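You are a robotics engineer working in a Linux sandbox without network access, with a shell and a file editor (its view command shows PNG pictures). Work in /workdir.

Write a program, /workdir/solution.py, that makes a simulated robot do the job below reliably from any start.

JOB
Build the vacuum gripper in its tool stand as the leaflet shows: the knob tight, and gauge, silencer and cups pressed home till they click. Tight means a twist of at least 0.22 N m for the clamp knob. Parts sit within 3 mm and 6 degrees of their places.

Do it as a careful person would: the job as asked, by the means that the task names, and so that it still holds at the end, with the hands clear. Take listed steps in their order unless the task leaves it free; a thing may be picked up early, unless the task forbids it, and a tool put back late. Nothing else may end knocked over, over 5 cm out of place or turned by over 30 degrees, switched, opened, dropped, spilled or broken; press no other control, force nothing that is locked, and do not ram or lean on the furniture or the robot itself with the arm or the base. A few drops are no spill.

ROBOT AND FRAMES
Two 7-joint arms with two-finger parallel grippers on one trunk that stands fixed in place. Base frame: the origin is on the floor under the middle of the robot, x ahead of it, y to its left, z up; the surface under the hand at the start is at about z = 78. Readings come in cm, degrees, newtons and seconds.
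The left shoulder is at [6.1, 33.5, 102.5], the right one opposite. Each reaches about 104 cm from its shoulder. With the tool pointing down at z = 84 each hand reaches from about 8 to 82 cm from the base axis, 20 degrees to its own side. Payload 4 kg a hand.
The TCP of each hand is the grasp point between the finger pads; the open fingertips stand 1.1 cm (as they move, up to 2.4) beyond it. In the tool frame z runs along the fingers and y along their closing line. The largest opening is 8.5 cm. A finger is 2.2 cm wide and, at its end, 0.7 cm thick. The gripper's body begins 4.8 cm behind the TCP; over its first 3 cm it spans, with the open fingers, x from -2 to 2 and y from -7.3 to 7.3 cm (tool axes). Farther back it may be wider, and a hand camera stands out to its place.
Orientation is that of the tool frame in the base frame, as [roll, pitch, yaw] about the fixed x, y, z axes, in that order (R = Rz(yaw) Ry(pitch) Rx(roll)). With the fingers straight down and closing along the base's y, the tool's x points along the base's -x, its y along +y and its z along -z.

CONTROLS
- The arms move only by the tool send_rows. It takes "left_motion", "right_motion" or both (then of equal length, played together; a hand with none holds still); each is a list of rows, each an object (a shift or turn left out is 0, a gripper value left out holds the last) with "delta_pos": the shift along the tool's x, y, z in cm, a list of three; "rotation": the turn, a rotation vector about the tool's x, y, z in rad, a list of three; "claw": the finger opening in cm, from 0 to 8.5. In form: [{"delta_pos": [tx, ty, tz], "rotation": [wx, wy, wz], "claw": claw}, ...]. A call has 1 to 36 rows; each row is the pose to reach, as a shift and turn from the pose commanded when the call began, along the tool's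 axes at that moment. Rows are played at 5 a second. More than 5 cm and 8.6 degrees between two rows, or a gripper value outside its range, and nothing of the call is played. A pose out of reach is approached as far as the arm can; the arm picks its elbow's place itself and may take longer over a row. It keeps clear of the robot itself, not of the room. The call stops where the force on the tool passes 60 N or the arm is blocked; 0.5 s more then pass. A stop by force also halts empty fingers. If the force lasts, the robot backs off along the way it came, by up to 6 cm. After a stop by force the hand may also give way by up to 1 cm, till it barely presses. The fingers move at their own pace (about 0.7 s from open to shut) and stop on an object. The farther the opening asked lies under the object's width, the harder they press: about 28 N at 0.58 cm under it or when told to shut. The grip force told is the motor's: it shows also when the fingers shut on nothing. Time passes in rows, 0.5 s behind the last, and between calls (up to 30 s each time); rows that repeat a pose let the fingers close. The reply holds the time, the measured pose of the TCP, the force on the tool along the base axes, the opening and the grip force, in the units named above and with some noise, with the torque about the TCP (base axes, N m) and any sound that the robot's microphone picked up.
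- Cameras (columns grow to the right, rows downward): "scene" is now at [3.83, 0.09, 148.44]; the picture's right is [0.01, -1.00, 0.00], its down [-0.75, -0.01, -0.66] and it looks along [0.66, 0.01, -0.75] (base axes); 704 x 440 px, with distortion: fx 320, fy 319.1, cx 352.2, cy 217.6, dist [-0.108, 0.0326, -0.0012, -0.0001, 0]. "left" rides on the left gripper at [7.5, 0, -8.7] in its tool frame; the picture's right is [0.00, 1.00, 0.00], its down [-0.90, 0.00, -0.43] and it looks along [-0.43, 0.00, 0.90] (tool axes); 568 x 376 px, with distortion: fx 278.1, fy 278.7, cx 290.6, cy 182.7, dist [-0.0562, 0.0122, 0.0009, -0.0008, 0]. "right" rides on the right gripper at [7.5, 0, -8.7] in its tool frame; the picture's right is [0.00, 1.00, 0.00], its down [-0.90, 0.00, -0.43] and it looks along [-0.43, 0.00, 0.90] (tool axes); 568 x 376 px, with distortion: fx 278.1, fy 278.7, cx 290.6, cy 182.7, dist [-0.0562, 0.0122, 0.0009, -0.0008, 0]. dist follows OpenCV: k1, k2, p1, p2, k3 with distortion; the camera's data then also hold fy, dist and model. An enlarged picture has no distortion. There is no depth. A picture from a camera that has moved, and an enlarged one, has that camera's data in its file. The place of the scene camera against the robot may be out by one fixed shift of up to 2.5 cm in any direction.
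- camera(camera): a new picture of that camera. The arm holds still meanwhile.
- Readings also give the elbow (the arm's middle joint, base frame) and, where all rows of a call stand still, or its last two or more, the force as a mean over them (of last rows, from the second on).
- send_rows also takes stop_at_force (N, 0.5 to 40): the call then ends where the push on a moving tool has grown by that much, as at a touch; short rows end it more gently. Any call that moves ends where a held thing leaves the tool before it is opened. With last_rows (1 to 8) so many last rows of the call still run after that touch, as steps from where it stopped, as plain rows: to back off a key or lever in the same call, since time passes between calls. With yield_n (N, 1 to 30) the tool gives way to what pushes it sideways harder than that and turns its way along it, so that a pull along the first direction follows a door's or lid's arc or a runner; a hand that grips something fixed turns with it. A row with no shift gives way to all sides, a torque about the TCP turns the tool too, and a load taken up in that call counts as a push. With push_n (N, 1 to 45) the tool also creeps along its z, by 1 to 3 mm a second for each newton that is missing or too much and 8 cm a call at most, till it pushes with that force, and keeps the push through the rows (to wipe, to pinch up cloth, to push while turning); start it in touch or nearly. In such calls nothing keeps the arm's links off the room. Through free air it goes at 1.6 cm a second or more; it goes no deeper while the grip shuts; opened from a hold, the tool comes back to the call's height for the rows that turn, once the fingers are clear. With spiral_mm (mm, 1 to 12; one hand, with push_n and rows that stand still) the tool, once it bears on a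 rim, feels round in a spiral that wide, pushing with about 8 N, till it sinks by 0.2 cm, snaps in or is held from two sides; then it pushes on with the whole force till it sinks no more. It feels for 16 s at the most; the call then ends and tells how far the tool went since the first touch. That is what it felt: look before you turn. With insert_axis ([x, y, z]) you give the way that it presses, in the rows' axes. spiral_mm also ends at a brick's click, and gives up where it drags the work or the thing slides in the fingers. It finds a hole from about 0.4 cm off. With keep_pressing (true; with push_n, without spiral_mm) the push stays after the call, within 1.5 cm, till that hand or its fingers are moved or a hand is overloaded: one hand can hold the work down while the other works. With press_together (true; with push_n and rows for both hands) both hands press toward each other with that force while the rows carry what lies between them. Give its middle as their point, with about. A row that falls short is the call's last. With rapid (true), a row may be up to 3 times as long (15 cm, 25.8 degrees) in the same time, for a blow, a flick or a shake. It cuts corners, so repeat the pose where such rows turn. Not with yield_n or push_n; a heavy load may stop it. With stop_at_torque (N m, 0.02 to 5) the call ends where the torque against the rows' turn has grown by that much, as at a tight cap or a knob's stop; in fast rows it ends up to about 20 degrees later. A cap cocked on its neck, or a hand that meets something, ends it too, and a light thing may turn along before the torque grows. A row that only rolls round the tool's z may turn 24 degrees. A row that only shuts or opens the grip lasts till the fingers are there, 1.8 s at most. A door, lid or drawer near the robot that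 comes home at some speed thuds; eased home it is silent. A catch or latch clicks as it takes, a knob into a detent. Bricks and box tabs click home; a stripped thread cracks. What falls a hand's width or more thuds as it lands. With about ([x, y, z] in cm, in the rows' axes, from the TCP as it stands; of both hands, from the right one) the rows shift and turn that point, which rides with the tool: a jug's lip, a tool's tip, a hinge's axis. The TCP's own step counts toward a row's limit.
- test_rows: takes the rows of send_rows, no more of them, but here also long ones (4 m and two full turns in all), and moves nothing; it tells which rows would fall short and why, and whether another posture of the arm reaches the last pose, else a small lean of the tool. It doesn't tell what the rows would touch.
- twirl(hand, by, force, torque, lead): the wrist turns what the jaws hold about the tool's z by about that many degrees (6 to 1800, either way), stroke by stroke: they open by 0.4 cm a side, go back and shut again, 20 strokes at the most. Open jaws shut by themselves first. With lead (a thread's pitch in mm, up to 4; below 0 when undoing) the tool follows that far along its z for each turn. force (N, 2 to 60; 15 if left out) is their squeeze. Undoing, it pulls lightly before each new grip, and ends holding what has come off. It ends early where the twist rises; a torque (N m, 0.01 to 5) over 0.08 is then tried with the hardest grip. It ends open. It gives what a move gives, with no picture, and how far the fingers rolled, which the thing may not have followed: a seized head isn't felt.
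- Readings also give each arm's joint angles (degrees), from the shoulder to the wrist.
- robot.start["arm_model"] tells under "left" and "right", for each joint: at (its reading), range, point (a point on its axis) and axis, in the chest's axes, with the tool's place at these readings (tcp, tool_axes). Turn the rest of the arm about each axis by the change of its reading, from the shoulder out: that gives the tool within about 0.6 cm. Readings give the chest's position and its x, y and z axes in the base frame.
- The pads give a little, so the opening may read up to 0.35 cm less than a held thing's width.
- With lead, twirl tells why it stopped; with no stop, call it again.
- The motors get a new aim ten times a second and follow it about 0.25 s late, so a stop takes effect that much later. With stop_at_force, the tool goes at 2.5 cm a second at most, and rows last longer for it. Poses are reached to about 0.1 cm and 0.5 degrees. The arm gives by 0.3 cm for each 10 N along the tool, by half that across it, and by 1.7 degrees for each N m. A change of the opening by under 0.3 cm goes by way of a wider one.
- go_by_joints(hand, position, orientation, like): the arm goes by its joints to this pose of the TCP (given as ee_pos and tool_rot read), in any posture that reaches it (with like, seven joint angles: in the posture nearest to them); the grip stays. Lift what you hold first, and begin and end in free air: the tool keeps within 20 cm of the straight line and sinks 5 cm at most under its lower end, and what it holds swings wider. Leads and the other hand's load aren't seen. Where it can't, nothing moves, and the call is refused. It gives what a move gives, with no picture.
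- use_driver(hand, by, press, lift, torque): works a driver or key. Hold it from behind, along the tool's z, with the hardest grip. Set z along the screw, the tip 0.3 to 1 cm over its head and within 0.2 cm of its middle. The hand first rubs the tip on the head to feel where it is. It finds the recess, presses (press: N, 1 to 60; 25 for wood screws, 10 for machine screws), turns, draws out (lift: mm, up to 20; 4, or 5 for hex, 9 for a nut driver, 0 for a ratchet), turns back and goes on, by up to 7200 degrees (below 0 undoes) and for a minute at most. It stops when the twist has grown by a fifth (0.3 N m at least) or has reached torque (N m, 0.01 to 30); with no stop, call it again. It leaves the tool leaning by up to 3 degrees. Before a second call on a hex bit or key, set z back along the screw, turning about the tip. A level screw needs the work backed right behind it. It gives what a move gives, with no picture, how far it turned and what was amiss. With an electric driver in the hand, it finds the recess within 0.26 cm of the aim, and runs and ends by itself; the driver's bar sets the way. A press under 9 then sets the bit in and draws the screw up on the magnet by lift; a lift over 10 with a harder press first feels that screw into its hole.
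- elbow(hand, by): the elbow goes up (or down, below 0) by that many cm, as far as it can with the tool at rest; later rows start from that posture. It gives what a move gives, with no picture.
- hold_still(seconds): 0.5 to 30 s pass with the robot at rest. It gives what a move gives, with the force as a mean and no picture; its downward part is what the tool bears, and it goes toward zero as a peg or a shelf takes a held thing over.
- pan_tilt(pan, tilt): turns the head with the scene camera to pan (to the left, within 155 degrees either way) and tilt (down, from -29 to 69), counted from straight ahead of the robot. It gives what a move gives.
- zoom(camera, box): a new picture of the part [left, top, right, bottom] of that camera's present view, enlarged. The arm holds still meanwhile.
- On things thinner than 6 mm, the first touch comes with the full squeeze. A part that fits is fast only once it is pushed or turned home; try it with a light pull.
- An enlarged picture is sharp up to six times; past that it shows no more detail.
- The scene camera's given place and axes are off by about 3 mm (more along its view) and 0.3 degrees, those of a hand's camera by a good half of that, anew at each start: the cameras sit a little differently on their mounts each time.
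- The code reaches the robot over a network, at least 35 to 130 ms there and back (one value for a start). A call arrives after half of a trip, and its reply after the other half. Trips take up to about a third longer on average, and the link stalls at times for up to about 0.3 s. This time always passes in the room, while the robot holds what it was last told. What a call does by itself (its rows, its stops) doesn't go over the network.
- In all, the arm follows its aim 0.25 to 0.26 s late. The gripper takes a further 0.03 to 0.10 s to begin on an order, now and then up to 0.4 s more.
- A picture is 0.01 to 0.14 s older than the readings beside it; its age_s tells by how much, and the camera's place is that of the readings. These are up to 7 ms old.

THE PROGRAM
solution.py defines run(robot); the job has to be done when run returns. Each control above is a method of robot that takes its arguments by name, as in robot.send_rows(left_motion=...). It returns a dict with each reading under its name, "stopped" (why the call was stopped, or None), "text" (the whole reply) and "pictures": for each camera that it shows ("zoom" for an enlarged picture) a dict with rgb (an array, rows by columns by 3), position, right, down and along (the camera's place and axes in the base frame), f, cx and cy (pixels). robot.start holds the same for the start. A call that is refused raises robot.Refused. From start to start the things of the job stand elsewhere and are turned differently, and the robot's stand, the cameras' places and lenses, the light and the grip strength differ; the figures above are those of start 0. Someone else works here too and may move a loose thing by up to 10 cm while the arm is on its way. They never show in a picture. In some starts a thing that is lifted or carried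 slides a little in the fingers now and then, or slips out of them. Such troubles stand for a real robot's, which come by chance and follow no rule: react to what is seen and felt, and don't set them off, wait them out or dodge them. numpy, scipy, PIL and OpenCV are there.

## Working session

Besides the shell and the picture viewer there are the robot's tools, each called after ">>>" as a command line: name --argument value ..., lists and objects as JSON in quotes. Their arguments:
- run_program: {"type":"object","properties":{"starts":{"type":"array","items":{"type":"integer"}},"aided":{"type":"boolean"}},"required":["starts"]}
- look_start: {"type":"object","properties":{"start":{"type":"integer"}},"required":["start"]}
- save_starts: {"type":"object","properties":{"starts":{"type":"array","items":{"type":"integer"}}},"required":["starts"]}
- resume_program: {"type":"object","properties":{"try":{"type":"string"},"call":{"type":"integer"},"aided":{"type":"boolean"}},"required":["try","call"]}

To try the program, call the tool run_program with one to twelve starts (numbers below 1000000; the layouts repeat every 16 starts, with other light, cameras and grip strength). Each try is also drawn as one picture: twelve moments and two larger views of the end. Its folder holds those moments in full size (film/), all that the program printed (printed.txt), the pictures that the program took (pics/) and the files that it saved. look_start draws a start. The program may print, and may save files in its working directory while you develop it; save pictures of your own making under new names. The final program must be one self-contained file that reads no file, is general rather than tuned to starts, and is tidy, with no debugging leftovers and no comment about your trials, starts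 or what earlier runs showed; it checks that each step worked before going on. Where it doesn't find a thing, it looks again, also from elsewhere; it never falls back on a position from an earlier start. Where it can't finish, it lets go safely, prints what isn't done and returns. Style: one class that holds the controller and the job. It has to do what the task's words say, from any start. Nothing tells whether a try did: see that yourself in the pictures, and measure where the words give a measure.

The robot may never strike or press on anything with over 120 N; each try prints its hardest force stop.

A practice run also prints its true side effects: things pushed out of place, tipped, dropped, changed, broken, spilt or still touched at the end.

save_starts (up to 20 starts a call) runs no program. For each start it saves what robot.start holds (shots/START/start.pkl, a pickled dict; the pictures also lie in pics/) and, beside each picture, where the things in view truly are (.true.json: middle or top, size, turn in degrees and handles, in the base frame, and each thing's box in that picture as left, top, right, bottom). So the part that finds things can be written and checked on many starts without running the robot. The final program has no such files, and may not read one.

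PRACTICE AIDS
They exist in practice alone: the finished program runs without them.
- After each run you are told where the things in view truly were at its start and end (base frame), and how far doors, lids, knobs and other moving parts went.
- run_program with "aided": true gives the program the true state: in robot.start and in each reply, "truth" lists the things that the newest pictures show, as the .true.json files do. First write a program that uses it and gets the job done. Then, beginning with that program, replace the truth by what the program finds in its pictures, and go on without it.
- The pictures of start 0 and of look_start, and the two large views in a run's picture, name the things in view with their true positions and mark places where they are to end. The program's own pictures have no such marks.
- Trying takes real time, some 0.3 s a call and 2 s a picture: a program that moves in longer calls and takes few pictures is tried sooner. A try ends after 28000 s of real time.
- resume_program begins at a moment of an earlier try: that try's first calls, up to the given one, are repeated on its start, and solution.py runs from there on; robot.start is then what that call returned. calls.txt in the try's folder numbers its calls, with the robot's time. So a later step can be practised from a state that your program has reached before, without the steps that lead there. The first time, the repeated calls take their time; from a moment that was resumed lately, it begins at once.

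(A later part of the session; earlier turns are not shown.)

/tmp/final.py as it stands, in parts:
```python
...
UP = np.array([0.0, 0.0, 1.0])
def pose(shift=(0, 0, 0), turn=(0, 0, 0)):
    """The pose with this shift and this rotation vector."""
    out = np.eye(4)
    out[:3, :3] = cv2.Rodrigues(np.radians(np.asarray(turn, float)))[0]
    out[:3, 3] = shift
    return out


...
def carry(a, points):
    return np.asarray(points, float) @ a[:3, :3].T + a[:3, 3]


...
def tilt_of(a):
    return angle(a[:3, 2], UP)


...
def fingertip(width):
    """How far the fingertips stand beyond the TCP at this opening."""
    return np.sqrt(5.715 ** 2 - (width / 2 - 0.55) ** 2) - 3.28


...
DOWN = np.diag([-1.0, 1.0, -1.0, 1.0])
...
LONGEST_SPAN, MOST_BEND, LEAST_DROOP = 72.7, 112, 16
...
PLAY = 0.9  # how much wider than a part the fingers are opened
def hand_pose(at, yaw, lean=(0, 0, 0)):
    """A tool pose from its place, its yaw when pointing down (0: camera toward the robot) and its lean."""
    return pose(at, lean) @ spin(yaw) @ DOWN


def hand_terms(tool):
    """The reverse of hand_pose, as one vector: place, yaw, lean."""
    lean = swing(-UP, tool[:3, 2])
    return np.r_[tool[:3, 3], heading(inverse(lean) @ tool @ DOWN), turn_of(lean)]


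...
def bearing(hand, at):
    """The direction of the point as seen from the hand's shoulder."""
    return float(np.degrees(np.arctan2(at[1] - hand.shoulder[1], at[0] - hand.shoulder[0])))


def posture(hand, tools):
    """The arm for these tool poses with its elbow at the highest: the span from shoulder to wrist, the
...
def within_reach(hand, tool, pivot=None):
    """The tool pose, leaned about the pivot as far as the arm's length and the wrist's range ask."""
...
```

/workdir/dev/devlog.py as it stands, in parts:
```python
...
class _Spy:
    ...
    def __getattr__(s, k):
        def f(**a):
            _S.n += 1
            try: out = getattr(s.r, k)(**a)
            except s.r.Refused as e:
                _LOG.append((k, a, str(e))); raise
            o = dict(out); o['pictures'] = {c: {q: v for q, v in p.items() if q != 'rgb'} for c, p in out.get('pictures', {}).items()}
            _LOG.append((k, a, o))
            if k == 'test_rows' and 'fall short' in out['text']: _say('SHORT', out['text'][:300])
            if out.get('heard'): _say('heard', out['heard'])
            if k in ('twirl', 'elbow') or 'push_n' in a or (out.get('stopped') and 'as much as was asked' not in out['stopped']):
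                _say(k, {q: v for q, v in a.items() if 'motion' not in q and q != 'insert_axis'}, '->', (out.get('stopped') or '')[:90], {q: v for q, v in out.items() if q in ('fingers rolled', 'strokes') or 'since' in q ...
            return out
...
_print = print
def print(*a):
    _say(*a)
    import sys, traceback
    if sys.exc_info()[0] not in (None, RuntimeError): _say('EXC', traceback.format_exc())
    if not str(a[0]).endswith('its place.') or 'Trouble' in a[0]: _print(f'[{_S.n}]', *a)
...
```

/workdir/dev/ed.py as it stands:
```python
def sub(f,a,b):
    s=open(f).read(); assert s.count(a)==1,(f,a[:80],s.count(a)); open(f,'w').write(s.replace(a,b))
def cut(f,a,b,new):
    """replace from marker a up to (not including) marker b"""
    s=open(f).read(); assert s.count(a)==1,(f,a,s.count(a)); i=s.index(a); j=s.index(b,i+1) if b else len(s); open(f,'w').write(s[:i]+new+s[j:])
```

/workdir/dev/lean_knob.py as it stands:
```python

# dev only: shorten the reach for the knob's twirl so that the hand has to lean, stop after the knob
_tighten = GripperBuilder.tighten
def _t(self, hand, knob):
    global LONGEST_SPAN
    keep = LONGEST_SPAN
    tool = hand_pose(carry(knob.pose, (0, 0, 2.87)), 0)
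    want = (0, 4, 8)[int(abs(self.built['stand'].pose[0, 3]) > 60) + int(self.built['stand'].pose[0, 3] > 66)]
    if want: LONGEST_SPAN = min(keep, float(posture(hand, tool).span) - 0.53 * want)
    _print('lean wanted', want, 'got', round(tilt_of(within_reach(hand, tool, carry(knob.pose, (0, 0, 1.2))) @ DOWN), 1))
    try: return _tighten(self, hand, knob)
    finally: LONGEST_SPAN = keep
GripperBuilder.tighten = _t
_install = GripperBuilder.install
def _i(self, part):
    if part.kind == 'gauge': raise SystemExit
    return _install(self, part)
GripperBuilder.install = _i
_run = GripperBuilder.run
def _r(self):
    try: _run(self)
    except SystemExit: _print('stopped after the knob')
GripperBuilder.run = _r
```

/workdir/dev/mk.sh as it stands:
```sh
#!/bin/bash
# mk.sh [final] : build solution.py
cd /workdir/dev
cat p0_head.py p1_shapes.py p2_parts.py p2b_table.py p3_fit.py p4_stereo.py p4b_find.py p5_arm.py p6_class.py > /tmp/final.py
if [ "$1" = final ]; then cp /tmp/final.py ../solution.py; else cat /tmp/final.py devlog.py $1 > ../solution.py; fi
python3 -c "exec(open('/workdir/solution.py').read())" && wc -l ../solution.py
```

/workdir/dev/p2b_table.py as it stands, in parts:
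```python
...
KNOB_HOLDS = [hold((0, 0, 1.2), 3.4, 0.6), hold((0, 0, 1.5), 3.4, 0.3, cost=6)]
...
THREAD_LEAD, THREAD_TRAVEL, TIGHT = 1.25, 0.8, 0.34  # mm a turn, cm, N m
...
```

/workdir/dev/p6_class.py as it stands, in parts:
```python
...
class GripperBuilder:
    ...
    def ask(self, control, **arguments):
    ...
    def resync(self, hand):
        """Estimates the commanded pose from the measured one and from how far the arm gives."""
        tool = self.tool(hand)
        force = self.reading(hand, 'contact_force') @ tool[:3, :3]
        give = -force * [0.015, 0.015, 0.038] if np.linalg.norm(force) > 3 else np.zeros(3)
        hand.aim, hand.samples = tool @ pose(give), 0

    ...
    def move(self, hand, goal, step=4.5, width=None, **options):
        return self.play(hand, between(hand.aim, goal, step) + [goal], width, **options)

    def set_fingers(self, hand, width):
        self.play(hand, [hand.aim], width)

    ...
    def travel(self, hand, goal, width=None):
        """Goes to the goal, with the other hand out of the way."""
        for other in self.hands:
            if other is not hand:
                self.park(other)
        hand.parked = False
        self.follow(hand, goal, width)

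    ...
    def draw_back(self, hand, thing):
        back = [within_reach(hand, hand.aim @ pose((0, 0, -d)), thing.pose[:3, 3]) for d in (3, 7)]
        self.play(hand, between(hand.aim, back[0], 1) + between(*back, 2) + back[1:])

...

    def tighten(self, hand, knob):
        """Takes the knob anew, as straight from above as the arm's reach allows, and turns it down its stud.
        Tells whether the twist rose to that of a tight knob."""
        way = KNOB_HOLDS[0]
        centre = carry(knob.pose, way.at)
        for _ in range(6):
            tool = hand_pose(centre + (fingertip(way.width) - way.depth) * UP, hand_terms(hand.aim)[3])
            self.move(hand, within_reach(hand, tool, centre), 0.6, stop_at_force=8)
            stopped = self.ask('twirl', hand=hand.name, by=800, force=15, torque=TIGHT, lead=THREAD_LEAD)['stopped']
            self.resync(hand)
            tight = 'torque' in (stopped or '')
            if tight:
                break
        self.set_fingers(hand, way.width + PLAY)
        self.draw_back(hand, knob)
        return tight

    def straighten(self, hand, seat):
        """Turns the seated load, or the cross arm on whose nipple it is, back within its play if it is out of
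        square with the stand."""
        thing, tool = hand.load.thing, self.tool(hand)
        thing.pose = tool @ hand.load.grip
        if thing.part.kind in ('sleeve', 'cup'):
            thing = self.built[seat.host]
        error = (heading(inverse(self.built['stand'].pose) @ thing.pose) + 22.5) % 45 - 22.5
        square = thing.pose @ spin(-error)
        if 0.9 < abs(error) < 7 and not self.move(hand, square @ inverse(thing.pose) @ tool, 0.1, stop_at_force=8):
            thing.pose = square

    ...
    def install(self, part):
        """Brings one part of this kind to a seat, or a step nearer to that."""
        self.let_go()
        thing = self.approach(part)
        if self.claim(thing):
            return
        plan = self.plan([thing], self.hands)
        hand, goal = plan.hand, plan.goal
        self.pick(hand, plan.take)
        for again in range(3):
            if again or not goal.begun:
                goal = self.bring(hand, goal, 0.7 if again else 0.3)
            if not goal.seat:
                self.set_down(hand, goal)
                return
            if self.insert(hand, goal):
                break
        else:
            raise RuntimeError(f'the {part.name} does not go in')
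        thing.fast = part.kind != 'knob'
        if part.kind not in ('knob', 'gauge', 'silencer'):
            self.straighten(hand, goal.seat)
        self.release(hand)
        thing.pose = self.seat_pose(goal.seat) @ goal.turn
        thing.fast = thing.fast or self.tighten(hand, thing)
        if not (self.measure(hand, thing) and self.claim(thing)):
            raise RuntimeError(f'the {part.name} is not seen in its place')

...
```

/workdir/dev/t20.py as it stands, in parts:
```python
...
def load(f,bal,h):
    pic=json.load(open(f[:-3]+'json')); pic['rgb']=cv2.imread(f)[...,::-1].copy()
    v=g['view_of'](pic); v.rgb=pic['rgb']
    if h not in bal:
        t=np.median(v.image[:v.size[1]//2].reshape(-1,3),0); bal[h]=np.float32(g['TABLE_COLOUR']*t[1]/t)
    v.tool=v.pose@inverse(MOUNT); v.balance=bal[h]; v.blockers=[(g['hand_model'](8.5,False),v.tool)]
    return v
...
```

>>> run_program --starts '[208,213,216,233]'

```text
start 208: the program ran to its end; ended at 825 s after 330 calls; force stops 0; side effects: none; picture: runs/032_start208/film.png
truly, at the start (base frame, cm): tool stand middle [67.0, -2.2, 78.8], turned -86.0 degrees; tool flange middle [77.9, 8.4, 81.4], turned -88.0 degrees; ejector block middle [58.8, 31.1, 79.9], turned -90.0 degrees; black cross arm middle [55.5, 10.1, 80.1], turned -4.0 degrees; orange cross arm middle [66.6, 26.5, 80.5], turned -90.0 degrees; spacer sleeve middle [73.5, -15.1, 78.9], turned 43.0 degrees; spacer sleeve middle [64.6, -23.1, 79.3], turned -20.0 degrees; spacer sleeve middle [56.3, -33.6, 79.3], turned -44.0 degrees; spacer sleeve middle [60.3, -39.1, 79.3], turned -24.0 degrees; clamp knob middle [79.0, -9.3, 78.9], turned 74.0 degrees; vacuum gauge middle [67.9, -41.8, 80.4], turned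 -14.0 degrees; bronze silencer middle [52.9, -27.4, 80.1], turned -94.0 degrees; suction cup middle [51.3, -10.6, 79.3], turned 97.0 degrees; suction cup middle [64.3, -17.9, 79.7], turned -109.0 degrees; suction cup middle [70.1, -33.1, 79.7], turned 115.0 degrees; suction cup middle [52.9, -40.9, 79.5], turned -136.0 degrees
truly, at the end (base frame, cm): tool stand middle [67.0, -2.2, 78.8], turned -86.0 degrees; tool flange middle [67.0, -2.2, 82.2], turned -86.0 degrees; ejector block middle [67.0, -2.2, 81.7], turned -85.0 degrees; black cross arm middle [67.1, -2.2, 84.7], turned -40.0 degrees; orange cross arm middle [67.1, -2.2, 84.7], turned 52.0 degrees; spacer sleeve middle [73.5, -15.1, 78.9], turned 43.0 degrees; spacer sleeve middle [64.6, -23.1, 79.3], turned -20.0 degrees; spacer sleeve middle [56.3, -33.6, 79.3], turned -44.0 degrees; spacer sleeve middle [60.3, -39.1, 79.3], turned -24.0 degrees; clamp knob middle [67.0, -2.2, 84.9], turned 39.0 degrees; vacuum gauge middle [67.9, -41.8, 80.4], turned -14.0 degrees; bronze silencer middle [52.9, -27.4, 80.1], turned -94.0 degrees; suction cup middle [51.3, -10.6, 79.3], turned 97.0 degrees; suction cup middle [64.3, -17.9, 79.7], turned -109.0 degrees; suction cup middle [70.1, -33.1, 79.7], turned 115.0 degrees; suction cup middle [52.9, -40.9, 79.5], turned -136.0 degrees
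[166] Trouble: the orange cross arm is not where it was seen.
lean wanted 8 got 8.0
[230] Trouble: the clamp knob is not seen in its place.
lean wanted 8 got 8.0
[266] Trouble: the clamp knob is not seen in its place.
lean wanted 8 got 8.0
[303] Trouble: the clamp knob is not seen in its place.
lean wanted 8 got 8.0
stopped after the knob
real 776 cpu 153 MB 272

start 213: the program ran to its end; ended at 690 s after 270 calls; force stops 0; side effects: none; picture: runs/032_start213/film.png
truly, at the start (base frame, cm): tool stand middle [61.3, -2.5, 78.8], turned -91.0 degrees; tool flange middle [48.6, -4.6, 81.4], turned 82.0 degrees; ejector block middle [57.1, 29.4, 79.9], turned 92.0 degrees; black cross arm middle [75.2, 8.7, 80.1], turned -124.0 degrees; orange cross arm middle [66.6, 25.4, 80.5], turned 64.0 degrees; spacer sleeve middle [46.5, 4.7, 78.9], turned -173.0 degrees; spacer sleeve middle [49.9, -11.4, 78.9], turned 33.0 degrees; spacer sleeve middle [68.8, -32.1, 79.3], turned -105.0 degrees; spacer sleeve middle [56.3, -37.7, 79.3], turned -8.0 degrees; clamp knob middle [76.7, -22.5, 78.9], turned 15.0 degrees; vacuum gauge middle [51.8, -29.2, 80.4], turned -155.0 degrees; bronze silencer middle [46.0, -25.0, 80.1], turned 65.0 degrees; suction cup middle [71.2, -3.1, 79.3], turned 131.0 degrees; suction cup middle [69.7, -15.4, 79.5], turned 28.0 degrees; suction cup middle [67.5, -37.0, 79.7], turned -155.0 degrees; suction cup middle [59.4, -27.0, 79.7], turned -42.0 degrees
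truly, at the end (base frame, cm): tool stand middle [61.3, -2.5, 78.8], turned -91.0 degrees; tool flange middle [61.3, -2.5, 82.2], turned -89.0 degrees; ejector block middle [61.3, -2.5, 81.7], turned -89.0 degrees; black cross arm middle [61.3, -2.4, 84.7], turned 136.0 degrees; orange cross arm middle [61.3, -2.4, 84.7], turned 48.0 degrees; spacer sleeve middle [46.5, 4.7, 78.9], turned -173.0 degrees; spacer sleeve middle [49.9, -11.4, 78.9], turned 33.0 degrees; spacer sleeve middle [68.8, -32.1, 79.3], turned -105.0 degrees; spacer sleeve middle [56.3, -37.7, 79.3], turned -8.0 degrees; clamp knob middle [61.3, -2.5, 84.9], turned 115.0 degrees; vacuum gauge middle [51.8, -29.2, 80.4], turned -155.0 degrees; bronze silencer middle [46.0, -25.0, 80.1], turned 65.0 degrees; suction cup middle [71.2, -3.1, 79.3], turned 131.0 degrees; suction cup middle [69.7, -15.4, 79.5], turned 28.0 degrees; suction cup middle [67.5, -37.0, 79.7], turned -155.0 degrees; suction cup middle [59.4, -27.0, 79.7], turned -42.0 degrees
lean wanted 4 got 4.0
[243] Trouble: the clamp knob is not seen in its place.
lean wanted 4 got 4.0
stopped after the knob
real 645 cpu 131 MB 258

start 216: the program ran to its end; ended at 590 s after 218 calls; force stops 0; side effects: none; picture: runs/032_start216/film.png
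truly, at the start (base frame, cm): tool stand middle [58.9, 1.6, 78.8], turned 25.0 degrees; tool flange middle [54.8, 17.3, 81.8], turned -90.0 degrees; ejector block middle [55.1, 29.8, 79.9], turned -110.0 degrees; black cross arm middle [68.3, 26.5, 80.5], turned -90.0 degrees; orange cross arm middle [61.6, 26.5, 80.5], turned -90.0 degrees; spacer sleeve middle [62.2, -29.3, 79.3], turned -149.0 degrees; spacer sleeve middle [48.2, -10.0, 78.9], turned -51.0 degrees; spacer sleeve middle [50.6, -42.1, 79.3], turned 91.0 degrees; spacer sleeve middle [60.9, -34.3, 79.3], turned 98.0 degrees; clamp knob middle [74.5, 3.7, 79.0], turned 176.0 degrees; vacuum gauge middle [67.0, -22.4, 80.4], turned 103.0 degrees; bronze silencer middle [57.1, -29.2, 80.5], turned 103.0 degrees; suction cup middle [64.3, -12.4, 79.3], turned 128.0 degrees; suction cup middle [78.5, -20.0, 79.3], turned -42.0 degrees; suction cup middle [66.1, -34.8, 79.7], turned -127.0 degrees; suction cup middle [71.2, -29.2, 79.7], turned 101.0 degrees
truly, at the end (base frame, cm): tool stand middle [58.9, 1.6, 78.8], turned 25.0 degrees; tool flange middle [58.9, 1.6, 82.2], turned 26.0 degrees; ejector block middle [59.0, 1.6, 81.7], turned 26.0 degrees; black cross arm middle [58.9, 1.6, 84.7], turned 72.0 degrees; orange cross arm middle [58.9, 1.6, 84.7], turned 161.0 degrees; spacer sleeve middle [62.2, -29.3, 79.3], turned -149.0 degrees; spacer sleeve middle [48.2, -10.0, 78.9], turned -51.0 degrees; spacer sleeve middle [50.6, -42.1, 79.3], turned 91.0 degrees; spacer sleeve middle [60.9, -34.3, 79.3], turned 98.0 degrees; clamp knob middle [58.9, 1.6, 84.9], turned 172.0 degrees; vacuum gauge middle [67.0, -22.4, 80.4], turned 103.0 degrees; bronze silencer middle [57.1, -29.2, 80.5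], turned 103.0 degrees; suction cup middle [64.3, -12.4, 79.3], turned 128.0 degrees; suction cup middle [78.5, -20.0, 79.3], turned -42.0 degrees; suction cup middle [66.1, -34.8, 79.7], turned -127.0 degrees; suction cup middle [71.2, -29.2, 79.7], turned 101.0 degrees
lean wanted 0 got 0.0
stopped after the knob
real 564 cpu 101 MB 257

start 233: the program ran to its end; ended at 943 s after 325 calls; force stops 0; side effects: none; picture: runs/032_start233/film.png
truly, at the start (base frame, cm): tool stand middle [69.7, 9.8, 78.8], turned 88.0 degrees; tool flange middle [80.1, 31.1, 81.7], turned 21.0 degrees; ejector block middle [58.1, 44.7, 79.9], turned 104.0 degrees; black cross arm middle [73.3, 40.1, 80.5], turned -92.0 degrees; orange cross arm middle [66.6, 40.3, 80.5], turned -92.0 degrees; spacer sleeve middle [79.8, 6.1, 78.9], turned -121.0 degrees; spacer sleeve middle [55.5, 22.3, 78.9], turned -96.0 degrees; spacer sleeve middle [70.5, -21.5, 79.3], turned 20.0 degrees; spacer sleeve middle [61.0, -7.6, 79.3], turned 78.0 degrees; clamp knob middle [81.7, -4.7, 78.9], turned -9.0 degrees; vacuum gauge middle [75.7, -24.7, 80.4], turned -94.0 degrees; bronze silencer middle [68.7, -5.3, 79.3], turned -180.0 degrees; suction cup middle [53.0, 13.7, 79.3], turned 24.0 degrees; suction cup middle [59.8, 7.2, 79.3], turned 80.0 degrees; suction cup middle [65.5, -22.5, 79.7], turned 41.0 degrees; suction cup middle [72.6, -17.2, 79.7], turned -173.0 degrees
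truly, at the end (base frame, cm): tool stand middle [69.7, 9.8, 78.8], turned 88.0 degrees; tool flange middle [69.7, 9.8, 82.2], turned -91.0 degrees; ejector block middle [69.7, 9.8, 81.7], turned 88.0 degrees; black cross arm middle [69.6, 9.8, 84.7], turned 132.0 degrees; orange cross arm middle [69.6, 9.8, 84.7], turned 44.0 degrees; spacer sleeve middle [55.5, 22.3, 78.9], turned -96.0 degrees; spacer sleeve middle [70.5, -21.5, 79.3], turned 20.0 degrees; spacer sleeve middle [61.0, -7.6, 79.3], turned 78.0 degrees; clamp knob middle [69.7, 9.8, 84.9], turned -70.0 degrees; vacuum gauge middle [75.7, -24.7, 80.4], turned -94.0 degrees; bronze silencer middle [68.7, -5.3, 79.3], turned -180.0 degrees; suction cup middle [53.0, 13.7, 79.3], turned 24.0 degrees; suction cup middle [59.8, 7.2, 79.3], turned 80.0 degrees; suction cup middle [65.5, -22.5, 79.7], turned 41.0 degrees; suction cup middle [72.6, -17.2, 79.7], turned -173.0 degrees; target sheet middle [87.4, 16.6, 78.0]
lean wanted 8 got 10.5
[223] Trouble: the clamp knob is not seen in its place.
lean wanted 8 got 8.0
[262] Trouble: the clamp knob is not seen in its place.
lean wanted 8 got 8.0
[298] Trouble: the clamp knob is not seen in its place.
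lean wanted 8 got 8.0
stopped after the knob
real 833 cpu 144 MB 276
```

```bash
cd /workdir/dev; for s in 208 213 216 233; do echo == $s; grep -E "twirl|knob|seat error|insert" ../runs/032_start$s/dev.txt | sed -n '/plan knob/,$p' | grep -v "^.*plan knob.*XXX" | sed -e "s/{'hand': //; s/'by': 800, 'force': 15, 'torque': 0.34, 'lead': 1.25}//" | cut -c1-170; done; ls ../runs/032_start208; python3 - <<'E'
import pickle
s,log=pickle.load(open('/workdir/runs/032_start213/log.pkl','rb'))
for k,a,o in log:
    if k=='twirl': print(o['text'][:900].replace('\n',' | ')); print()
E
```

```text
== 208
[194 364s] plan knob right c25.4 hold(0, 0, 1.2) take [78.8 -9.8 80.9] y-105 lean[19. -6.] -> seat [66.8 -2.8 86.8] y-116 lean[18. -9.] (3.9s)
[201 380s]   locate knob [78.99 -9.3  77.99] y0.0 t0.0 moved [ 0.04 -0.02 -0.06] m0.93 c0.93
[201 380s] plan knob right c19.2 hold(0, 0, 1.2) take [78.8 -9.9 80.8] y-105 lean[19. -5.] -> seat [66.8 -2.8 86.8] y-116 lean[18. -9.] (5.6s)
[211 401s]   insert True err [-0.01 -0.01  0.81] F [-0.4 -0.3 -0.2] calls 2
[215 408s] twirl 'right',  -> the grip shut on nothing {'fingers rolled': 760.0, 'strokes': 5}
[217 473s] twirl 'right',  -> the grip shut on nothing {'fingers rolled': 0.0, 'strokes': 0}
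[219 476s] twirl 'right',  -> the jaws are shut, and hold nothing {'fingers rolled': 0.0, 'strokes': 0}
[221 479s] twirl 'right',  -> the jaws are shut, and hold nothing {'fingers rolled': 0.0, 'strokes': 0}
[223 482s] twirl 'right',  -> the jaws are shut, and hold nothing {'fingers rolled': 0.0, 'strokes': 0}
[225 485s] twirl 'right',  -> the jaws are shut, and hold nothing {'fingers rolled': 0.0, 'strokes': 0}
[230 492s]   locate knob [67.06 -2.18 84.5 ] y-10.9 t0.0 moved [0.01 0.06 0.54] m0.87 c0.90
[230 492s]   seat error [-0.02  0.04  0.54] y75.0 t0.0
[230 492s] Trouble: the clamp knob is not seen in its place.
[237 502s] recovered cup [ 51. -11.] t0 1.78; sleeve [ 60. -39.] t0 1.73; sleeve [ 56. -34.] t0 1.72; knob [67. -2.] t0 1.72; sleeve [ 73. -15.] t0 1.72; sleeve [ 65. -23
[237 502s] plan knob right c1.6 hold(0, 0, 1.2) take [67.  -2.3 87.4] y-101 lean[ 5. -1.] -> seat [67.  -2.3 86.9] y-101 lean[ 5. -1.] (0.5s)
[242 521s]   locate knob [67.07 -2.15 84.55] y-10.9 t0.0 moved [0.02 0.04 0.04] m0.92 c0.90
[242 521s]   seat error [0.04 0.01 0.59] y75.0 t0.0
[242 521s] plan knob right c1.2 hold(0, 0, 1.2) take [67.  -2.3 87.5] y-116 lean[ 4. -2.] -> seat [67.  -2.2 86.9] y-116 lean[ 4. -2.] (0.4s)
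[247 530s]   insert True err [0.04 0.05 0.73] F [-0.4 -0.4  1. ] calls 1
[251 537s] twirl 'right',  -> the grip shut on nothing {'fingers rolled': 761.0, 'strokes': 6}
[253 618s] twirl 'right',  -> the jaws are shut, and hold nothing {'fingers rolled': 0.0, 'strokes': 0}
[255 621s] twirl 'right',  -> the jaws are shut, and hold nothing {'fingers rolled': 0.0, 'strokes': 0}
[257 624s] twirl 'right',  -> the jaws are shut, and hold nothing {'fingers rolled': 0.0, 'strokes': 0}
[259 628s] twirl 'right',  -> the jaws are shut, and hold nothing {'fingers rolled': 0.0, 'strokes': 0}
[261 631s] twirl 'right',  -> the jaws are shut, and hold nothing {'fingers rolled': 0.0, 'strokes': 0}
[266 638s]   locate knob [67.05 -2.18 84.22] y-10.9 t0.0 moved [-0.01 -0.07  0.26] m0.91 c0.92
[266 638s]   seat error [0.02 0.02 0.26] y75.0 t0.0
[266 638s] Trouble: the clamp knob is not seen in its place.
[274 649s] recovered cup [ 51. -11.] t0 1.78; sleeve [ 60. -39.] t0 1.73; sleeve [ 56. -34.] t0 1.72; knob [67. -2.] t0 1.72; sleeve [ 73. -15.] t0 1.72; sleeve [ 65. -23
[274 649s] plan knob right c1.6 hold(0, 0, 1.2) take [67.  -2.3 87.1] y-101 lean[ 5. -1.] -> seat [67.  -2.3 86.9] y-101 lean[ 5. -1.] (0.4s)
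[279 668s]   locate knob [67.06 -2.16 84.24] y-10.9 t0.0 moved [0.01 0.02 0.02] m0.87 c0.89
[279 668s]   seat error [0.03 0.   0.28] y75.0 t0.0
[279 668s] plan knob right c1.2 hold(0, 0, 1.2) take [67.  -2.3 87.1] y-116 lean[ 4. -2.] -> seat [67.  -2.3 86.9] y-116 lean[ 4. -2.] (0.5s)
[284 678s]   insert True err [-0.03 -0.01  0.32] F [-0.5 -1.  -0.1] calls 1
[288 685s] twirl 'right',  -> the grip shut on nothing {'fingers rolled': 634.0, 'strokes': 5}
[290 746s] twirl 'right',  -> the jaws are shut, and hold nothing {'fingers rolled': 0.0, 'strokes': 0}
[292 749s] twirl 'right',  -> the jaws are shut, and hold nothing {'fingers rolled': 0.0, 'strokes': 0}
[294 752s] twirl 'right',  -> the jaws are shut, and hold nothing {'fingers rolled': 0.0, 'strokes': 0}
[296 755s] twirl 'right',  -> the jaws are shut, and hold nothing {'fingers rolled': 0.0, 'strokes': 0}
[298 758s] twirl 'right',  -> the jaws are shut, and hold nothing {'fingers rolled': 0.0, 'strokes': 0}
[303 765s]   locate knob [67.05 -2.18 83.95] y-10.9 t0.0 moved [-0.01 -0.05 -0.01] m0.85 c0.91
[303 765s]   seat error [ 0.02  0.01 -0.01] y75.0 t0.0
[303 765s] Trouble: the clamp knob is not seen in its place.
[311 776s] recovered cup [ 51. -11.] t0 1.78; sleeve [ 60. -39.] t0 1.73; sleeve [ 56. -34.] t0 1.72; knob [67. -2.] t0 1.72; sleeve [ 73. -15.] t0 1.72; sleeve [ 65. -23
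[311 776s] plan knob right c1.6 hold(0, 0, 1.2) take [67.  -2.3 86.9] y-101 lean[ 5. -1.] -> seat [67.  -2.3 86.9] y-101 lean[ 5. -1.] (0.4s)
[316 791s]   locate knob [67.08 -2.16 84.02] y-10.9 t0.0 moved [0.03 0.02 0.07] m0.90 c0.89
[316 791s]   seat error [0.05 0.   0.06] y75.0 t0.0
[316 791s] plan knob right c1.2 hold(0, 0, 1.2) take [67.  -2.3 86.9] y-116 lean[ 4. -2.] -> seat [67.  -2.3 86.9] y-116 lean[ 4. -2.] (0.4s)
[321 801s]   insert True err [ 0.01 -0.04  0.06] F [-0.4  0.   0.7] calls 1
[325 807s] twirl 'right',  -> the twist at the wrist rose to the torque asked for {'fingers rolled': 8.0, 'strokes': 2}
[330 825s]   locate knob [67.03 -2.19 84.06] y-10.9 t0.0 moved [-0.04 -0.07  0.1 ] m0.87 c0.86
[330 825s]   seat error [0.06 0.02 0.1 ] y75.0 t0.0
[330 825s] The clamp knob is in its place.
== 213
[207 390s] plan knob right c4.7 hold(0, 0, 1.2) take [ 76.4 -22.5  80.9] y180 lean[ 0. -5.] -> seat [61.3 -2.6 86.9] y-91 lean[ 5. -0.] (0.5s)
[214 402s]   locate knob [ 76.71 -22.45  78.09] y-0.0 t0.0 moved [0.11 0.02 0.12] m0.92 c0.94
[214 402s] plan knob right c1.7 hold(0, 0, 1.2) take [ 76.6 -22.4  81. ] y180 lean[-0. -5.] -> seat [61.4 -2.5 86.9] y-46 lean[4. 4.] (0.5s)
[224 422s]   insert True err [0.02 0.02 0.87] F [ 0.5 -0.3  0.7] calls 2
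[228 429s] twirl 'right',  ->  {'fingers rolled': 800.0, 'strokes': 5}
[230 482s] twirl 'right',  ->  {'fingers rolled': 750.0, 'strokes': 5}
[232 545s] twirl 'right',  -> the grip shut on nothing {'fingers rolled': 620.0, 'strokes': 5}
[234 614s] twirl 'right',  -> the jaws are shut, and hold nothing {'fingers rolled': 0.0, 'strokes': 0}
[236 618s] twirl 'right',  -> the jaws are shut, and hold nothing {'fingers rolled': 0.0, 'strokes': 0}
[238 621s] twirl 'right',  -> the jaws are shut, and hold nothing {'fingers rolled': 0.0, 'strokes': 0}
[243 628s]   locate knob [61.41 -2.43 84.13] y134.5 t0.0 moved [0.14 0.05 0.16] m0.79 c0.92
[243 628s]   seat error [-0.    0.03  0.16] y-135.0 t0.0
[243 628s] Trouble: the clamp knob is not seen in its place.
[251 640s] recovered cup [ 59. -27.] t0 1.73; sleeve [46.  5.] t0 1.73; sleeve [ 50. -11.] t0 1.71; sleeve [ 56. -38.] t0 1.69; knob [61. -2.] t0 1.68; sleeve [ 69. -32.]
[251 640s] plan knob right c0.1 hold(0, 0, 1.2) take [61.4 -2.4 87.1] y-31 lean[-0.  0.] -> seat [61.4 -2.4 86.9] y-31 lean[0. 0.] (0.5s)
[256 656s]   locate knob [61.3  -2.44 84.09] y134.5 t0.0 moved [-0.11 -0.01 -0.04] m0.88 c0.94
[256 656s]   seat error [-0.03 -0.03  0.12] y-135.0 t0.0
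[256 656s] plan knob right c0.0 hold(0, 0, 1.2) take [61.3 -2.4 87. ] y-46 lean[0. 0.] -> seat [61.3 -2.5 86.9] y-46 lean[0. 0.] (0.5s)
[261 666s]   insert True err [-0.03  0.01  0.17] F [-0.5  0.7  2. ] calls 1
[265 672s] twirl 'right',  -> the twist at the wrist rose to the torque asked for {'fingers rolled': 11.0, 'strokes': 2}
[270 690s]   locate knob [61.29 -2.5  83.98] y134.4 t0.3 moved [-0.03 -0.02  0.  ] m0.91 c0.95
[270 690s]   seat error [0.   0.01 0.  ] y-135.1 t0.3
[270 690s] The clamp knob is in its place.
== 216
[190 365s] plan knob left c4.6 hold(0, 0, 1.2) take [74.3  3.9 80.9] y120 lean[-9. -5.] -> seat [58.8  1.4 86.9] y-125 lean[ 8. -6.] (0.5s)
[195 371s]   locate knob [74.5   3.61 78.15] y0.0 t0.0 moved [ 0.01 -0.08  0.11] m0.93 c0.90
[195 371s] plan knob left c4.4 hold(0, 0, 1.2) take [74.4  3.9 81. ] y120 lean[-9. -5.] -> seat [58.7  1.8 86.9] y145 lean[-6. -8.] (0.3s)
[205 388s]   insert True err [-0.04 -0.    0.94] F [ 0.  -0.1  0.5] calls 2
[209 395s] twirl 'left',  ->  {'fingers rolled': 800.0, 'strokes': 6}
[211 458s] twirl 'left',  ->  {'fingers rolled': 800.0, 'strokes': 6}
[213 520s] twirl 'left',  -> the twist at the wrist rose to the torque asked for {'fingers rolled': 561.0, 'strokes': 6}
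[218 590s]   locate knob [58.96  1.57 84.14] y25.3 t0.0 moved [-0.08 -0.04  0.17] m0.92 c0.93
[218 590s]   seat error [-0.01 -0.05  0.17] y0.0 t0.0
[218 590s] The clamp knob is in its place.
== 233
[186 372s] plan knob right c14.6 hold(0, 0, 1.2) take [81.3 -5.1 80.8] y-135 lean[ 14. -15.] -> seat [69.3  9.6 86.8] y-152 lean[  9. -18.] (1.1s)
[193 386s]   locate knob [81.68 -4.72 78.  ] y0.0 t0.0 moved [-0.03 -0.01 -0.01] m0.92 c0.88
[193 386s] plan knob right c11.1 hold(0, 0, 1.2) take [81.3 -5.1 80.8] y-135 lean[ 14. -14.] -> seat [69.2  9.7 86.8] y-167 lean[  4. -20.] (1.1s)
[204 405s]   insert True err [ 0.03 -0.04  0.93] F [0.2 0.  0. ] calls 2
[208 413s] twirl 'right',  -> the grip shut on nothing {'fingers rolled': 738.0, 'strokes': 6}
[210 487s] twirl 'right',  -> it turns too hard, or the strokes slip, at about 0.03 N m {'fingers rolled': 2.0, 'strokes': 2}
[212 505s] twirl 'right',  -> the grip shut on nothing {'fingers rolled': 171.0, 'strokes': 4}
[214 559s] twirl 'right',  -> the grip shut on nothing {'fingers rolled': 170.0, 'strokes': 2}
[216 581s] twirl 'right',  -> the jaws are shut, and hold nothing {'fingers rolled': 0.0, 'strokes': 0}
[218 584s] twirl 'right',  -> the jaws are shut, and hold nothing {'fingers rolled': 0.0, 'strokes': 0}
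[223 591s]   locate knob [69.77  9.88 84.53] y-32.3 t0.3 moved [0.02 0.01 0.58] m0.87 c0.91
[223 591s]   seat error [-0.03  0.01  0.58] y-120.0 t0.3
[223 591s] Trouble: the clamp knob is not seen in its place.
[233 611s] recovered sleeve [61. -8.] t0 1.75; cup [53. 14.] t0 1.74; sleeve [56. 22.] t0 1.71; cup [ 65. -23.] t0 1.71; cup [60.  7.] t0 1.69; gauge [ 76. -25.] t0 1.66;
[233 611s] plan knob left c1.3 hold(0, 0, 1.2) take [69.7  9.8 87.4] y43 lean[ 3. -4.] -> seat [69.7  9.8 86.9] y43 lean[ 3. -4.] (0.4s)
[238 627s]   locate knob [69.72  9.8  84.57] y-32.3 t0.0 moved [-0.04 -0.09  0.04] m0.91 c0.95
[238 627s]   seat error [-0.09  0.05  0.62] y-120.0 t0.0
[238 627s] plan knob left c1.2 hold(0, 0, 1.2) take [69.6  9.7 87.5] y43 lean[ 3. -4.] -> seat [69.7  9.8 86.9] y43 lean[ 3. -4.] (0.4s)
[243 637s]   insert True err [ 0.01 -0.06  0.7 ] F [-0.2  1.7  0.8] calls 1
[247 644s] twirl 'left',  -> the grip shut on nothing {'fingers rolled': 690.0, 'strokes': 5}
[249 716s] twirl 'left',  -> the jaws are shut, and hold nothing {'fingers rolled': 0.0, 'strokes': 0}
[251 719s] twirl 'left',  -> the jaws are shut, and hold nothing {'fingers rolled': 0.0, 'strokes': 0}
[253 723s] twirl 'left',  -> the jaws are shut, and hold nothing {'fingers rolled': 0.0, 'strokes': 0}
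[255 726s] twirl 'left',  -> the jaws are shut, and hold nothing {'fingers rolled': 0.0, 'strokes': 0}
[257 729s] twirl 'left',  -> the jaws are shut, and hold nothing {'fingers rolled': 0.0, 'strokes': 0}
[262 736s]   locate knob [69.77  9.76 84.28] y-32.3 t0.0 moved [-0.01 -0.12  0.33] m0.79 c0.94
[262 736s]   seat error [-0.03 -0.03  0.33] y-120.0 t0.0
[262 736s] Trouble: the clamp knob is not seen in its place.
[269 746s] recovered sleeve [61. -8.] t0 1.75; cup [53. 14.] t0 1.75; sleeve [56. 22.] t0 1.71; cup [ 65. -23.] t0 1.71; cup [60.  7.] t0 1.69; gauge [ 76. -25.] t0 1.66;
[269 746s] plan knob left c1.3 hold(0, 0, 1.2) take [69.7  9.7 87.2] y43 lean[ 3. -4.] -> seat [69.6  9.7 86.9] y43 lean[ 3. -4.] (0.3s)
[274 760s]   locate knob [69.7   9.71 84.3 ] y-32.3 t0.0 moved [-0.07 -0.05  0.02] m0.91 c0.95
[274 760s]   seat error [-0.06  0.04  0.35] y-120.0 t0.0
[274 760s] plan knob left c1.2 hold(0, 0, 1.2) take [69.6  9.6 87.2] y43 lean[ 3. -4.] -> seat [69.6  9.7 86.9] y43 lean[ 3. -4.] (0.4s)
[279 770s]   insert True err [-0.05 -0.07  0.38] F [-0.9  0.6  0.4] calls 1
[283 777s] twirl 'left',  -> the grip shut on nothing {'fingers rolled': 639.0, 'strokes': 5}
[285 848s] twirl 'left',  -> the grip shut on nothing {'fingers rolled': 0.0, 'strokes': 0}
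[287 851s] twirl 'left',  -> the jaws are shut, and hold nothing {'fingers rolled': 0.0, 'strokes': 0}
[289 854s] twirl 'left',  -> the jaws are shut, and hold nothing {'fingers rolled': 0.0, 'strokes': 0}
[291 857s] twirl 'left',  -> the jaws are shut, and hold nothing {'fingers rolled': 0.0, 'strokes': 0}
[293 861s] twirl 'left',  -> the jaws are shut, and hold nothing {'fingers rolled': 0.0, 'strokes': 0}
[298 867s]   locate knob [69.79  9.79 84.1 ] y-32.3 t0.0 moved [0.05 0.02 0.16] m0.78 c0.92
[298 867s]   seat error [ 0.02 -0.05  0.16] y-120.0 t0.0
[298 867s] Trouble: the clamp knob is not seen in its place.
[306 879s] recovered sleeve [61. -8.] t0 1.75; cup [53. 14.] t0 1.75; sleeve [56. 22.] t0 1.71; cup [ 65. -23.] t0 1.71; cup [60.  7.] t0 1.69; gauge [ 76. -25.] t0 1.66;
[306 879s] plan knob left c1.3 hold(0, 0, 1.2) take [69.7  9.7 87. ] y43 lean[ 3. -4.] -> seat [69.6  9.7 86.9] y43 lean[ 3. -4.] (0.4s)
[311 894s]   locate knob [69.71  9.71 84.08] y-32.5 t0.0 moved [-0.08 -0.07 -0.03] m0.89 c0.95
[311 894s]   seat error [-0.05  0.04  0.13] y-120.2 t0.0
[311 894s] plan knob left c1.2 hold(0, 0, 1.2) take [69.6  9.6 87. ] y42 lean[ 3. -4.] -> seat [69.6  9.7 86.9] y43 lean[ 3. -4.] (0.3s)
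[316 903s]   insert True err [-0.04 -0.05  0.16] F [-0.4 -0.7  0. ] calls 1
[320 910s] twirl 'left',  -> the twist at the wrist rose to the torque asked for {'fingers rolled': 145.0, 'strokes': 3}
[325 943s]   locate knob [69.72  9.75 84.06] y-32.3 t0.0 moved [-0.03 -0.01  0.11] m0.84 c0.95
[325 943s]   seat error [-0.   -0.02  0.11] y-120.0 t0.0
[325 943s] The clamp knob is in its place.
calls.txt
dev.txt
film
film.png
log.pkl
pics
printed.txt
solution.py
clock: 481.0 | left_ee_pos: [38.1, 47.0, 101.0] | left_tool_rot: [179.8, 0.0, 90.7] | left_contact_force: [0.5, -0.7, -0.7] | left_mean force: [0.22, -0.1, -0.16] | left_moment: [0.02, -0.01, -0.03] | left_width: 3.18 | left_gripper_force: 0.0 | left_joint angles: [0.7, 8.2, 28.4, 105.4, -4.3, 67.2, -61.6] | left_elbow: [12.32, 33.51, 144.06] | right_ee_pos: [60.92, -2.69, 87.68] | right_tool_rot: [-178.0, 3.1, -126.0] | right_contact_force: [-0.1, 0.2, -0.4] | right_mean force: [0.34, 0.36, 0.32] | right_moment: [0.0, 0.02, 0.0] | right_width: 5.08 | right_gripper_force: 0.2 | right_joint angles: [43.4, 50.8, 31.9, 64.1, -26.1, 67.9, -139.2] | right_elbow: [30.43, -10.94, 128.88] | chest position: [0.0, -0.0, 102.48] | chest axes: [[1.0, 0.0, 0.0], [0.0, 1.0, 0.0], [0.0, 0.0, 1.0]] | head pan, tilt: [-3.3, 49.9] | fingers rolled: 800.0 | strokes: 5

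clock: 543.7 | left_ee_pos: [38.1, 47.0, 101.0] | left_tool_rot: [179.8, 0.0, 90.7] | left_contact_force: [-0.1, 1.0, 0.7] | left_mean force: [-0.11, 0.01, -0.01] | left_moment: [0.04, -0.02, 0.0] | left_width: 3.18 | left_gripper_force: 0.1 | left_joint angles: [0.7, 8.2, 28.3, 105.4, -4.3, 67.2, -61.7] | left_elbow: [12.32, 33.51, 144.06] | right_ee_pos: [60.95, -2.71, 87.69] | right_tool_rot: [-180.0, 3.5, -156.4] | right_contact_force: [0.1, -0.6, -0.4] | right_mean force: [0.09, 0.05, 0.12] | right_moment: [0.02, 0.02, 0.0] | right_width: 5.02 | right_gripper_force: 0.1 | right_joint angles: [45.3, 51.9, 36.9, 64.0, -30.4, 69.4, -167.1] | right_elbow: [29.78, -9.78, 128.18] | chest position: [0.0, -0.0, 102.48] | chest axes: [[1.0, 0.0, 0.0], [0.0, 1.0, 0.0], [0.0, 0.0, 1.0]] | head pan, tilt: [-3.3, 49.9] | fingers rolled: 750.0 | strokes: 5

clock: 613.3 | left_ee_pos: [38.1, 47.01, 101.0] | left_tool_rot: [179.8, 0.0, 90.7] | left_contact_force: [0.9, -1.0, 0.1] | left_mean force: [-0.03, 0.16, 0.05] | left_moment: [0.01, 0.0, -0.05] | left_width: 3.18 | left_gripper_force: 0.2 | left_joint angles: [0.7, 8.2, 28.3, 105.4, -4.3, 67.2, -61.7] | left_elbow: [12.32, 33.51, 144.06] | right_ee_pos: [60.79, -2.8, 88.33] | right_tool_rot: [-176.5, -2.6, -20.4] | right_contact_force: [-0.5, -0.1, -0.6] | right_mean force: [0.23, -0.11, 1.11] | right_moment: [0.0, 0.01, -0.01] | right_width: 0.01 | right_gripper_force: 30.7 | right_joint angles: [31.0, 47.5, 5.2, 64.4, -4.7, 64.0, -46.1] | right_elbow: [33.02, -17.89, 131.22] | chest position: [0.0, -0.0, 102.48] | chest axes: [[1.0, 0.0, 0.0], [0.0, 1.0, 0.0], [0.0, 0.0, 1.0]] | head pan, tilt: [-3.3, 49.9] | fingers rolled: 620.0 | strokes: 5 | stopped: the grip shut on nothing

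clock: 616.6 | left_ee_pos: [38.1, 47.0, 101.0] | left_tool_rot: [179.8, 0.0, 90.7] | left_contact_force: [0.2, -0.4, -0.3] | left_mean force: [-0.16, 0.11, 0.1] | left_moment: [0.0, -0.02, 0.02] | left_width: 3.18 | left_gripper_force: 0.1 | left_joint angles: [0.7, 8.2, 28.3, 105.4, -4.3, 67.2, -61.7] | left_elbow: [12.32, 33.51, 144.06] | right_ee_pos: [60.82, -2.74, 88.34] | right_tool_rot: [-176.8, -2.7, -20.4] | right_contact_force: [1.1, 0.0, 0.0] | right_mean force: [0.0, -0.09, 0.09] | right_moment: [0.01, 0.0, 0.01] | right_width: 0.01 | right_gripper_force: 30.1 | right_joint angles: [31.2, 47.6, 5.3, 64.1, -4.5, 64.3, -46.2] | right_elbow: [32.92, -17.32, 130.54] | chest position: [0.0, -0.0, 102.48] | chest axes: [[1.0, 0.0, 0.0], [0.0, 1.0, 0.0], [0.0, 0.0, 1.0]] | head pan, tilt: [-3.3, 49.9] | fingers rolled: 0.0 | strokes: 0 | stopped: the jaws are shut, and hold nothing

clock: 619.8 | left_ee_pos: [38.1, 47.01, 101.0] | left_tool_rot: [179.8, 0.0, 90.7] | left_contact_force: [0.7, -0.5, -1.1] | left_mean force: [0.19, -0.29, -0.14] | left_moment: [0.0, 0.01, -0.01] | left_width: 3.18 | left_gripper_force: 0.1 | left_joint angles: [0.7, 8.2, 28.3, 105.4, -4.3, 67.2, -61.7] | left_elbow: [12.32, 33.51, 144.06] | right_ee_pos: [60.83, -2.74, 88.34] | right_tool_rot: [-176.8, -2.7, -20.4] | right_contact_force: [0.0, 0.2, -0.5] | right_mean force: [-0.07, -0.17, 0.11] | right_moment: [0.02, -0.03, 0.0] | right_width: 0.01 | right_gripper_force: 30.7 | right_joint angles: [31.2, 47.7, 5.3, 64.0, -4.5, 64.3, -46.2] | right_elbow: [32.92, -17.32, 130.54] | chest position: [0.0, -0.0, 102.48] | chest axes: [[1.0, 0.0, 0.0], [0.0, 1.0, 0.0], [0.0, 0.0, 1.0]] | head pan, tilt: [-3.3, 49.9] | fingers rolled: 0.0 | strokes: 0 | stopped: the jaws are shut, and hold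 nothing

clock: 623.0 | left_ee_pos: [38.1, 47.0, 101.0] | left_tool_rot: [179.8, 0.0, 90.7] | left_contact_force: [-0.3, 0.5, 0.1] | left_mean force: [0.17, -0.12, 0.01] | left_moment: [-0.02, -0.01, 0.0] | left_width: 3.18 | left_gripper_force: 0.0 | left_joint angles: [0.7, 8.2, 28.3, 105.4, -4.3, 67.2, -61.7] | left_elbow: [12.32, 33.51, 144.06] | right_ee_pos: [60.87, -2.72, 88.34] | right_tool_rot: [-177.1, -2.4, -20.3] | right_contact_force: [-0.6, -0.2, -0.4] | right_mean force: [0.1, -0.06, -0.03] | right_moment: [-0.03, 0.02, -0.02] | right_width: 0.01 | right_gripper_force: 30.8 | right_joint angles: [31.2, 48.0, 5.3, 63.3, -4.5, 65.1, -46.2] | right_elbow: [33.18, -17.15, 130.66] | chest position: [0.0, -0.0, 102.48] | chest axes: [[1.0, 0.0, 0.0], [0.0, 1.0, 0.0], [0.0, 0.0, 1.0]] | head pan, tilt: [-3.3, 49.9] | fingers rolled: 0.0 | strokes: 0 | stopped: the jaws are shut, and hold nothing

clock: 685.0 | left_ee_pos: [38.1, 47.0, 101.0] | left_tool_rot: [179.8, 0.0, 90.7] | left_contact_force: [0.2, -0.3, -0.3] | left_mean force: [-0.19, -0.17, 0.16] | left_moment: [0.0, -0.03, -0.03] | left_width: 3.18 | left_gripper_force: 0.1 | left_joint angles: [0.7, 8.2, 28.3, 105.4, -4.3, 67.2, -61.7] | left_elbow: [12.32, 33.51, 144.06] | right_ee_pos: [61.21, -2.53, 86.9] | right_tool_rot: [177.0, 0.1, 115.5] | right_contact_force: [-0.2, 0.2, -0.1] | right_mean force: [0.06, -0.05, 0.2] | right_moment: [0.01, 0.01, 0.01] | right_width: 5.07 | right_gripper_force: 0.0 | right_joint angles: [21.6, 51.4, -16.6, 61.3, 14.7, 66.1, 78.0] | right_elbow: [36.81, -21.62, 128.84] | chest position: [0.0, -0.0, 102.48] | chest axes: [[1.0, 0.0, 0.0], [0.0, 1.0, 0.0], [0.0, 0.0, 1.0]] | head pan, tilt: [-3.3, 49.9] | fingers rolled: 11.0 | strokes: 2 | stopped: the twist at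 the wrist rose to the torque asked for
```

```bash
cd /workdir/dev; cat > e18.py <<'E'
from ed import *
cut('p6_class.py','    def tighten(self, hand, knob):','    def straighten(','''    def tighten(self, knob):
        """Turns the knob down its stud till the twist rises, with the hand that can stand most upright over it.
        A hand that has to lean creeps up the knob, so it is set right more often. Gives the hand."""
        def over(hand, rise=0):
            yaw = bearing(hand, centre) + 180 if hand.parked else hand_terms(hand.aim)[3]
            return within_reach(hand, hand_pose(centre + (fingertip(way.width) - way.depth + rise) * UP, yaw), centre)

        way = KNOB_HOLDS[0]
        centre = carry(knob.pose, way.at)
        hand = min(self.hands, key=lambda hand: tilt_of(over(hand) @ DOWN) + 0.7 * hand.parked)
        if hand.parked:
            self.travel(hand, over(hand, 8), way.width + PLAY)
        turn = round(800 / (1 + 0.3 * tilt_of(over(hand) @ DOWN)))
        for _ in range(4800 // turn):
            self.move(hand, over(hand), 0.6, stop_at_force=8)
            stopped = self.ask('twirl', hand=hand.name, by=turn, force=15, torque=TIGHT, lead=THREAD_LEAD)['stopped']
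            self.resync(hand)
            self.set_fingers(hand, way.width + PLAY)
            knob.fast = 'torque' in (stopped or '')
            if knob.fast:
                break
        self.draw_back(hand, knob)
        return hand

''')
sub('p6_class.py',"""        thing.fast = thing.fast or self.tighten(hand, thing)
""","""        if part.kind == 'knob':
            hand = self.tighten(thing)
""")
cut('lean_knob.py','def _t(self','GripperBuilder.tighten = _t','''def _t(self, knob):
    global LONGEST_SPAN
    keep = LONGEST_SPAN
    tool = hand_pose(carry(knob.pose, (0, 0, 2.87)), 0)
    x = self.built['stand'].pose[0, 3]
    want = 2 if x < 60 else 4 if x < 66 else 8 if x < 68 else 0
    if want: LONGEST_SPAN = min(keep, min(float(posture(h, tool).span) for h in self.hands) - 0.53 * want)
    _print('lean wanted', want, 'got', [round(tilt_of(within_reach(h, tool, carry(knob.pose, (0, 0, 1.2))) @ DOWN), 1) for h in self.hands])
    try: return _tighten(self, knob)
    finally: LONGEST_SPAN = keep
''')
sub('devlog.py',"if q in ('fingers rolled', 'strokes') or 'since' in q})","if q in ('fingers rolled', 'strokes', a.get('hand', '') + '_ee_pos') or 'since' in q})")
E
python3 e18.py; ./mk.sh lean_knob.py; awk 'length>120' p*.py
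```

```text
1965 ../solution.py
```

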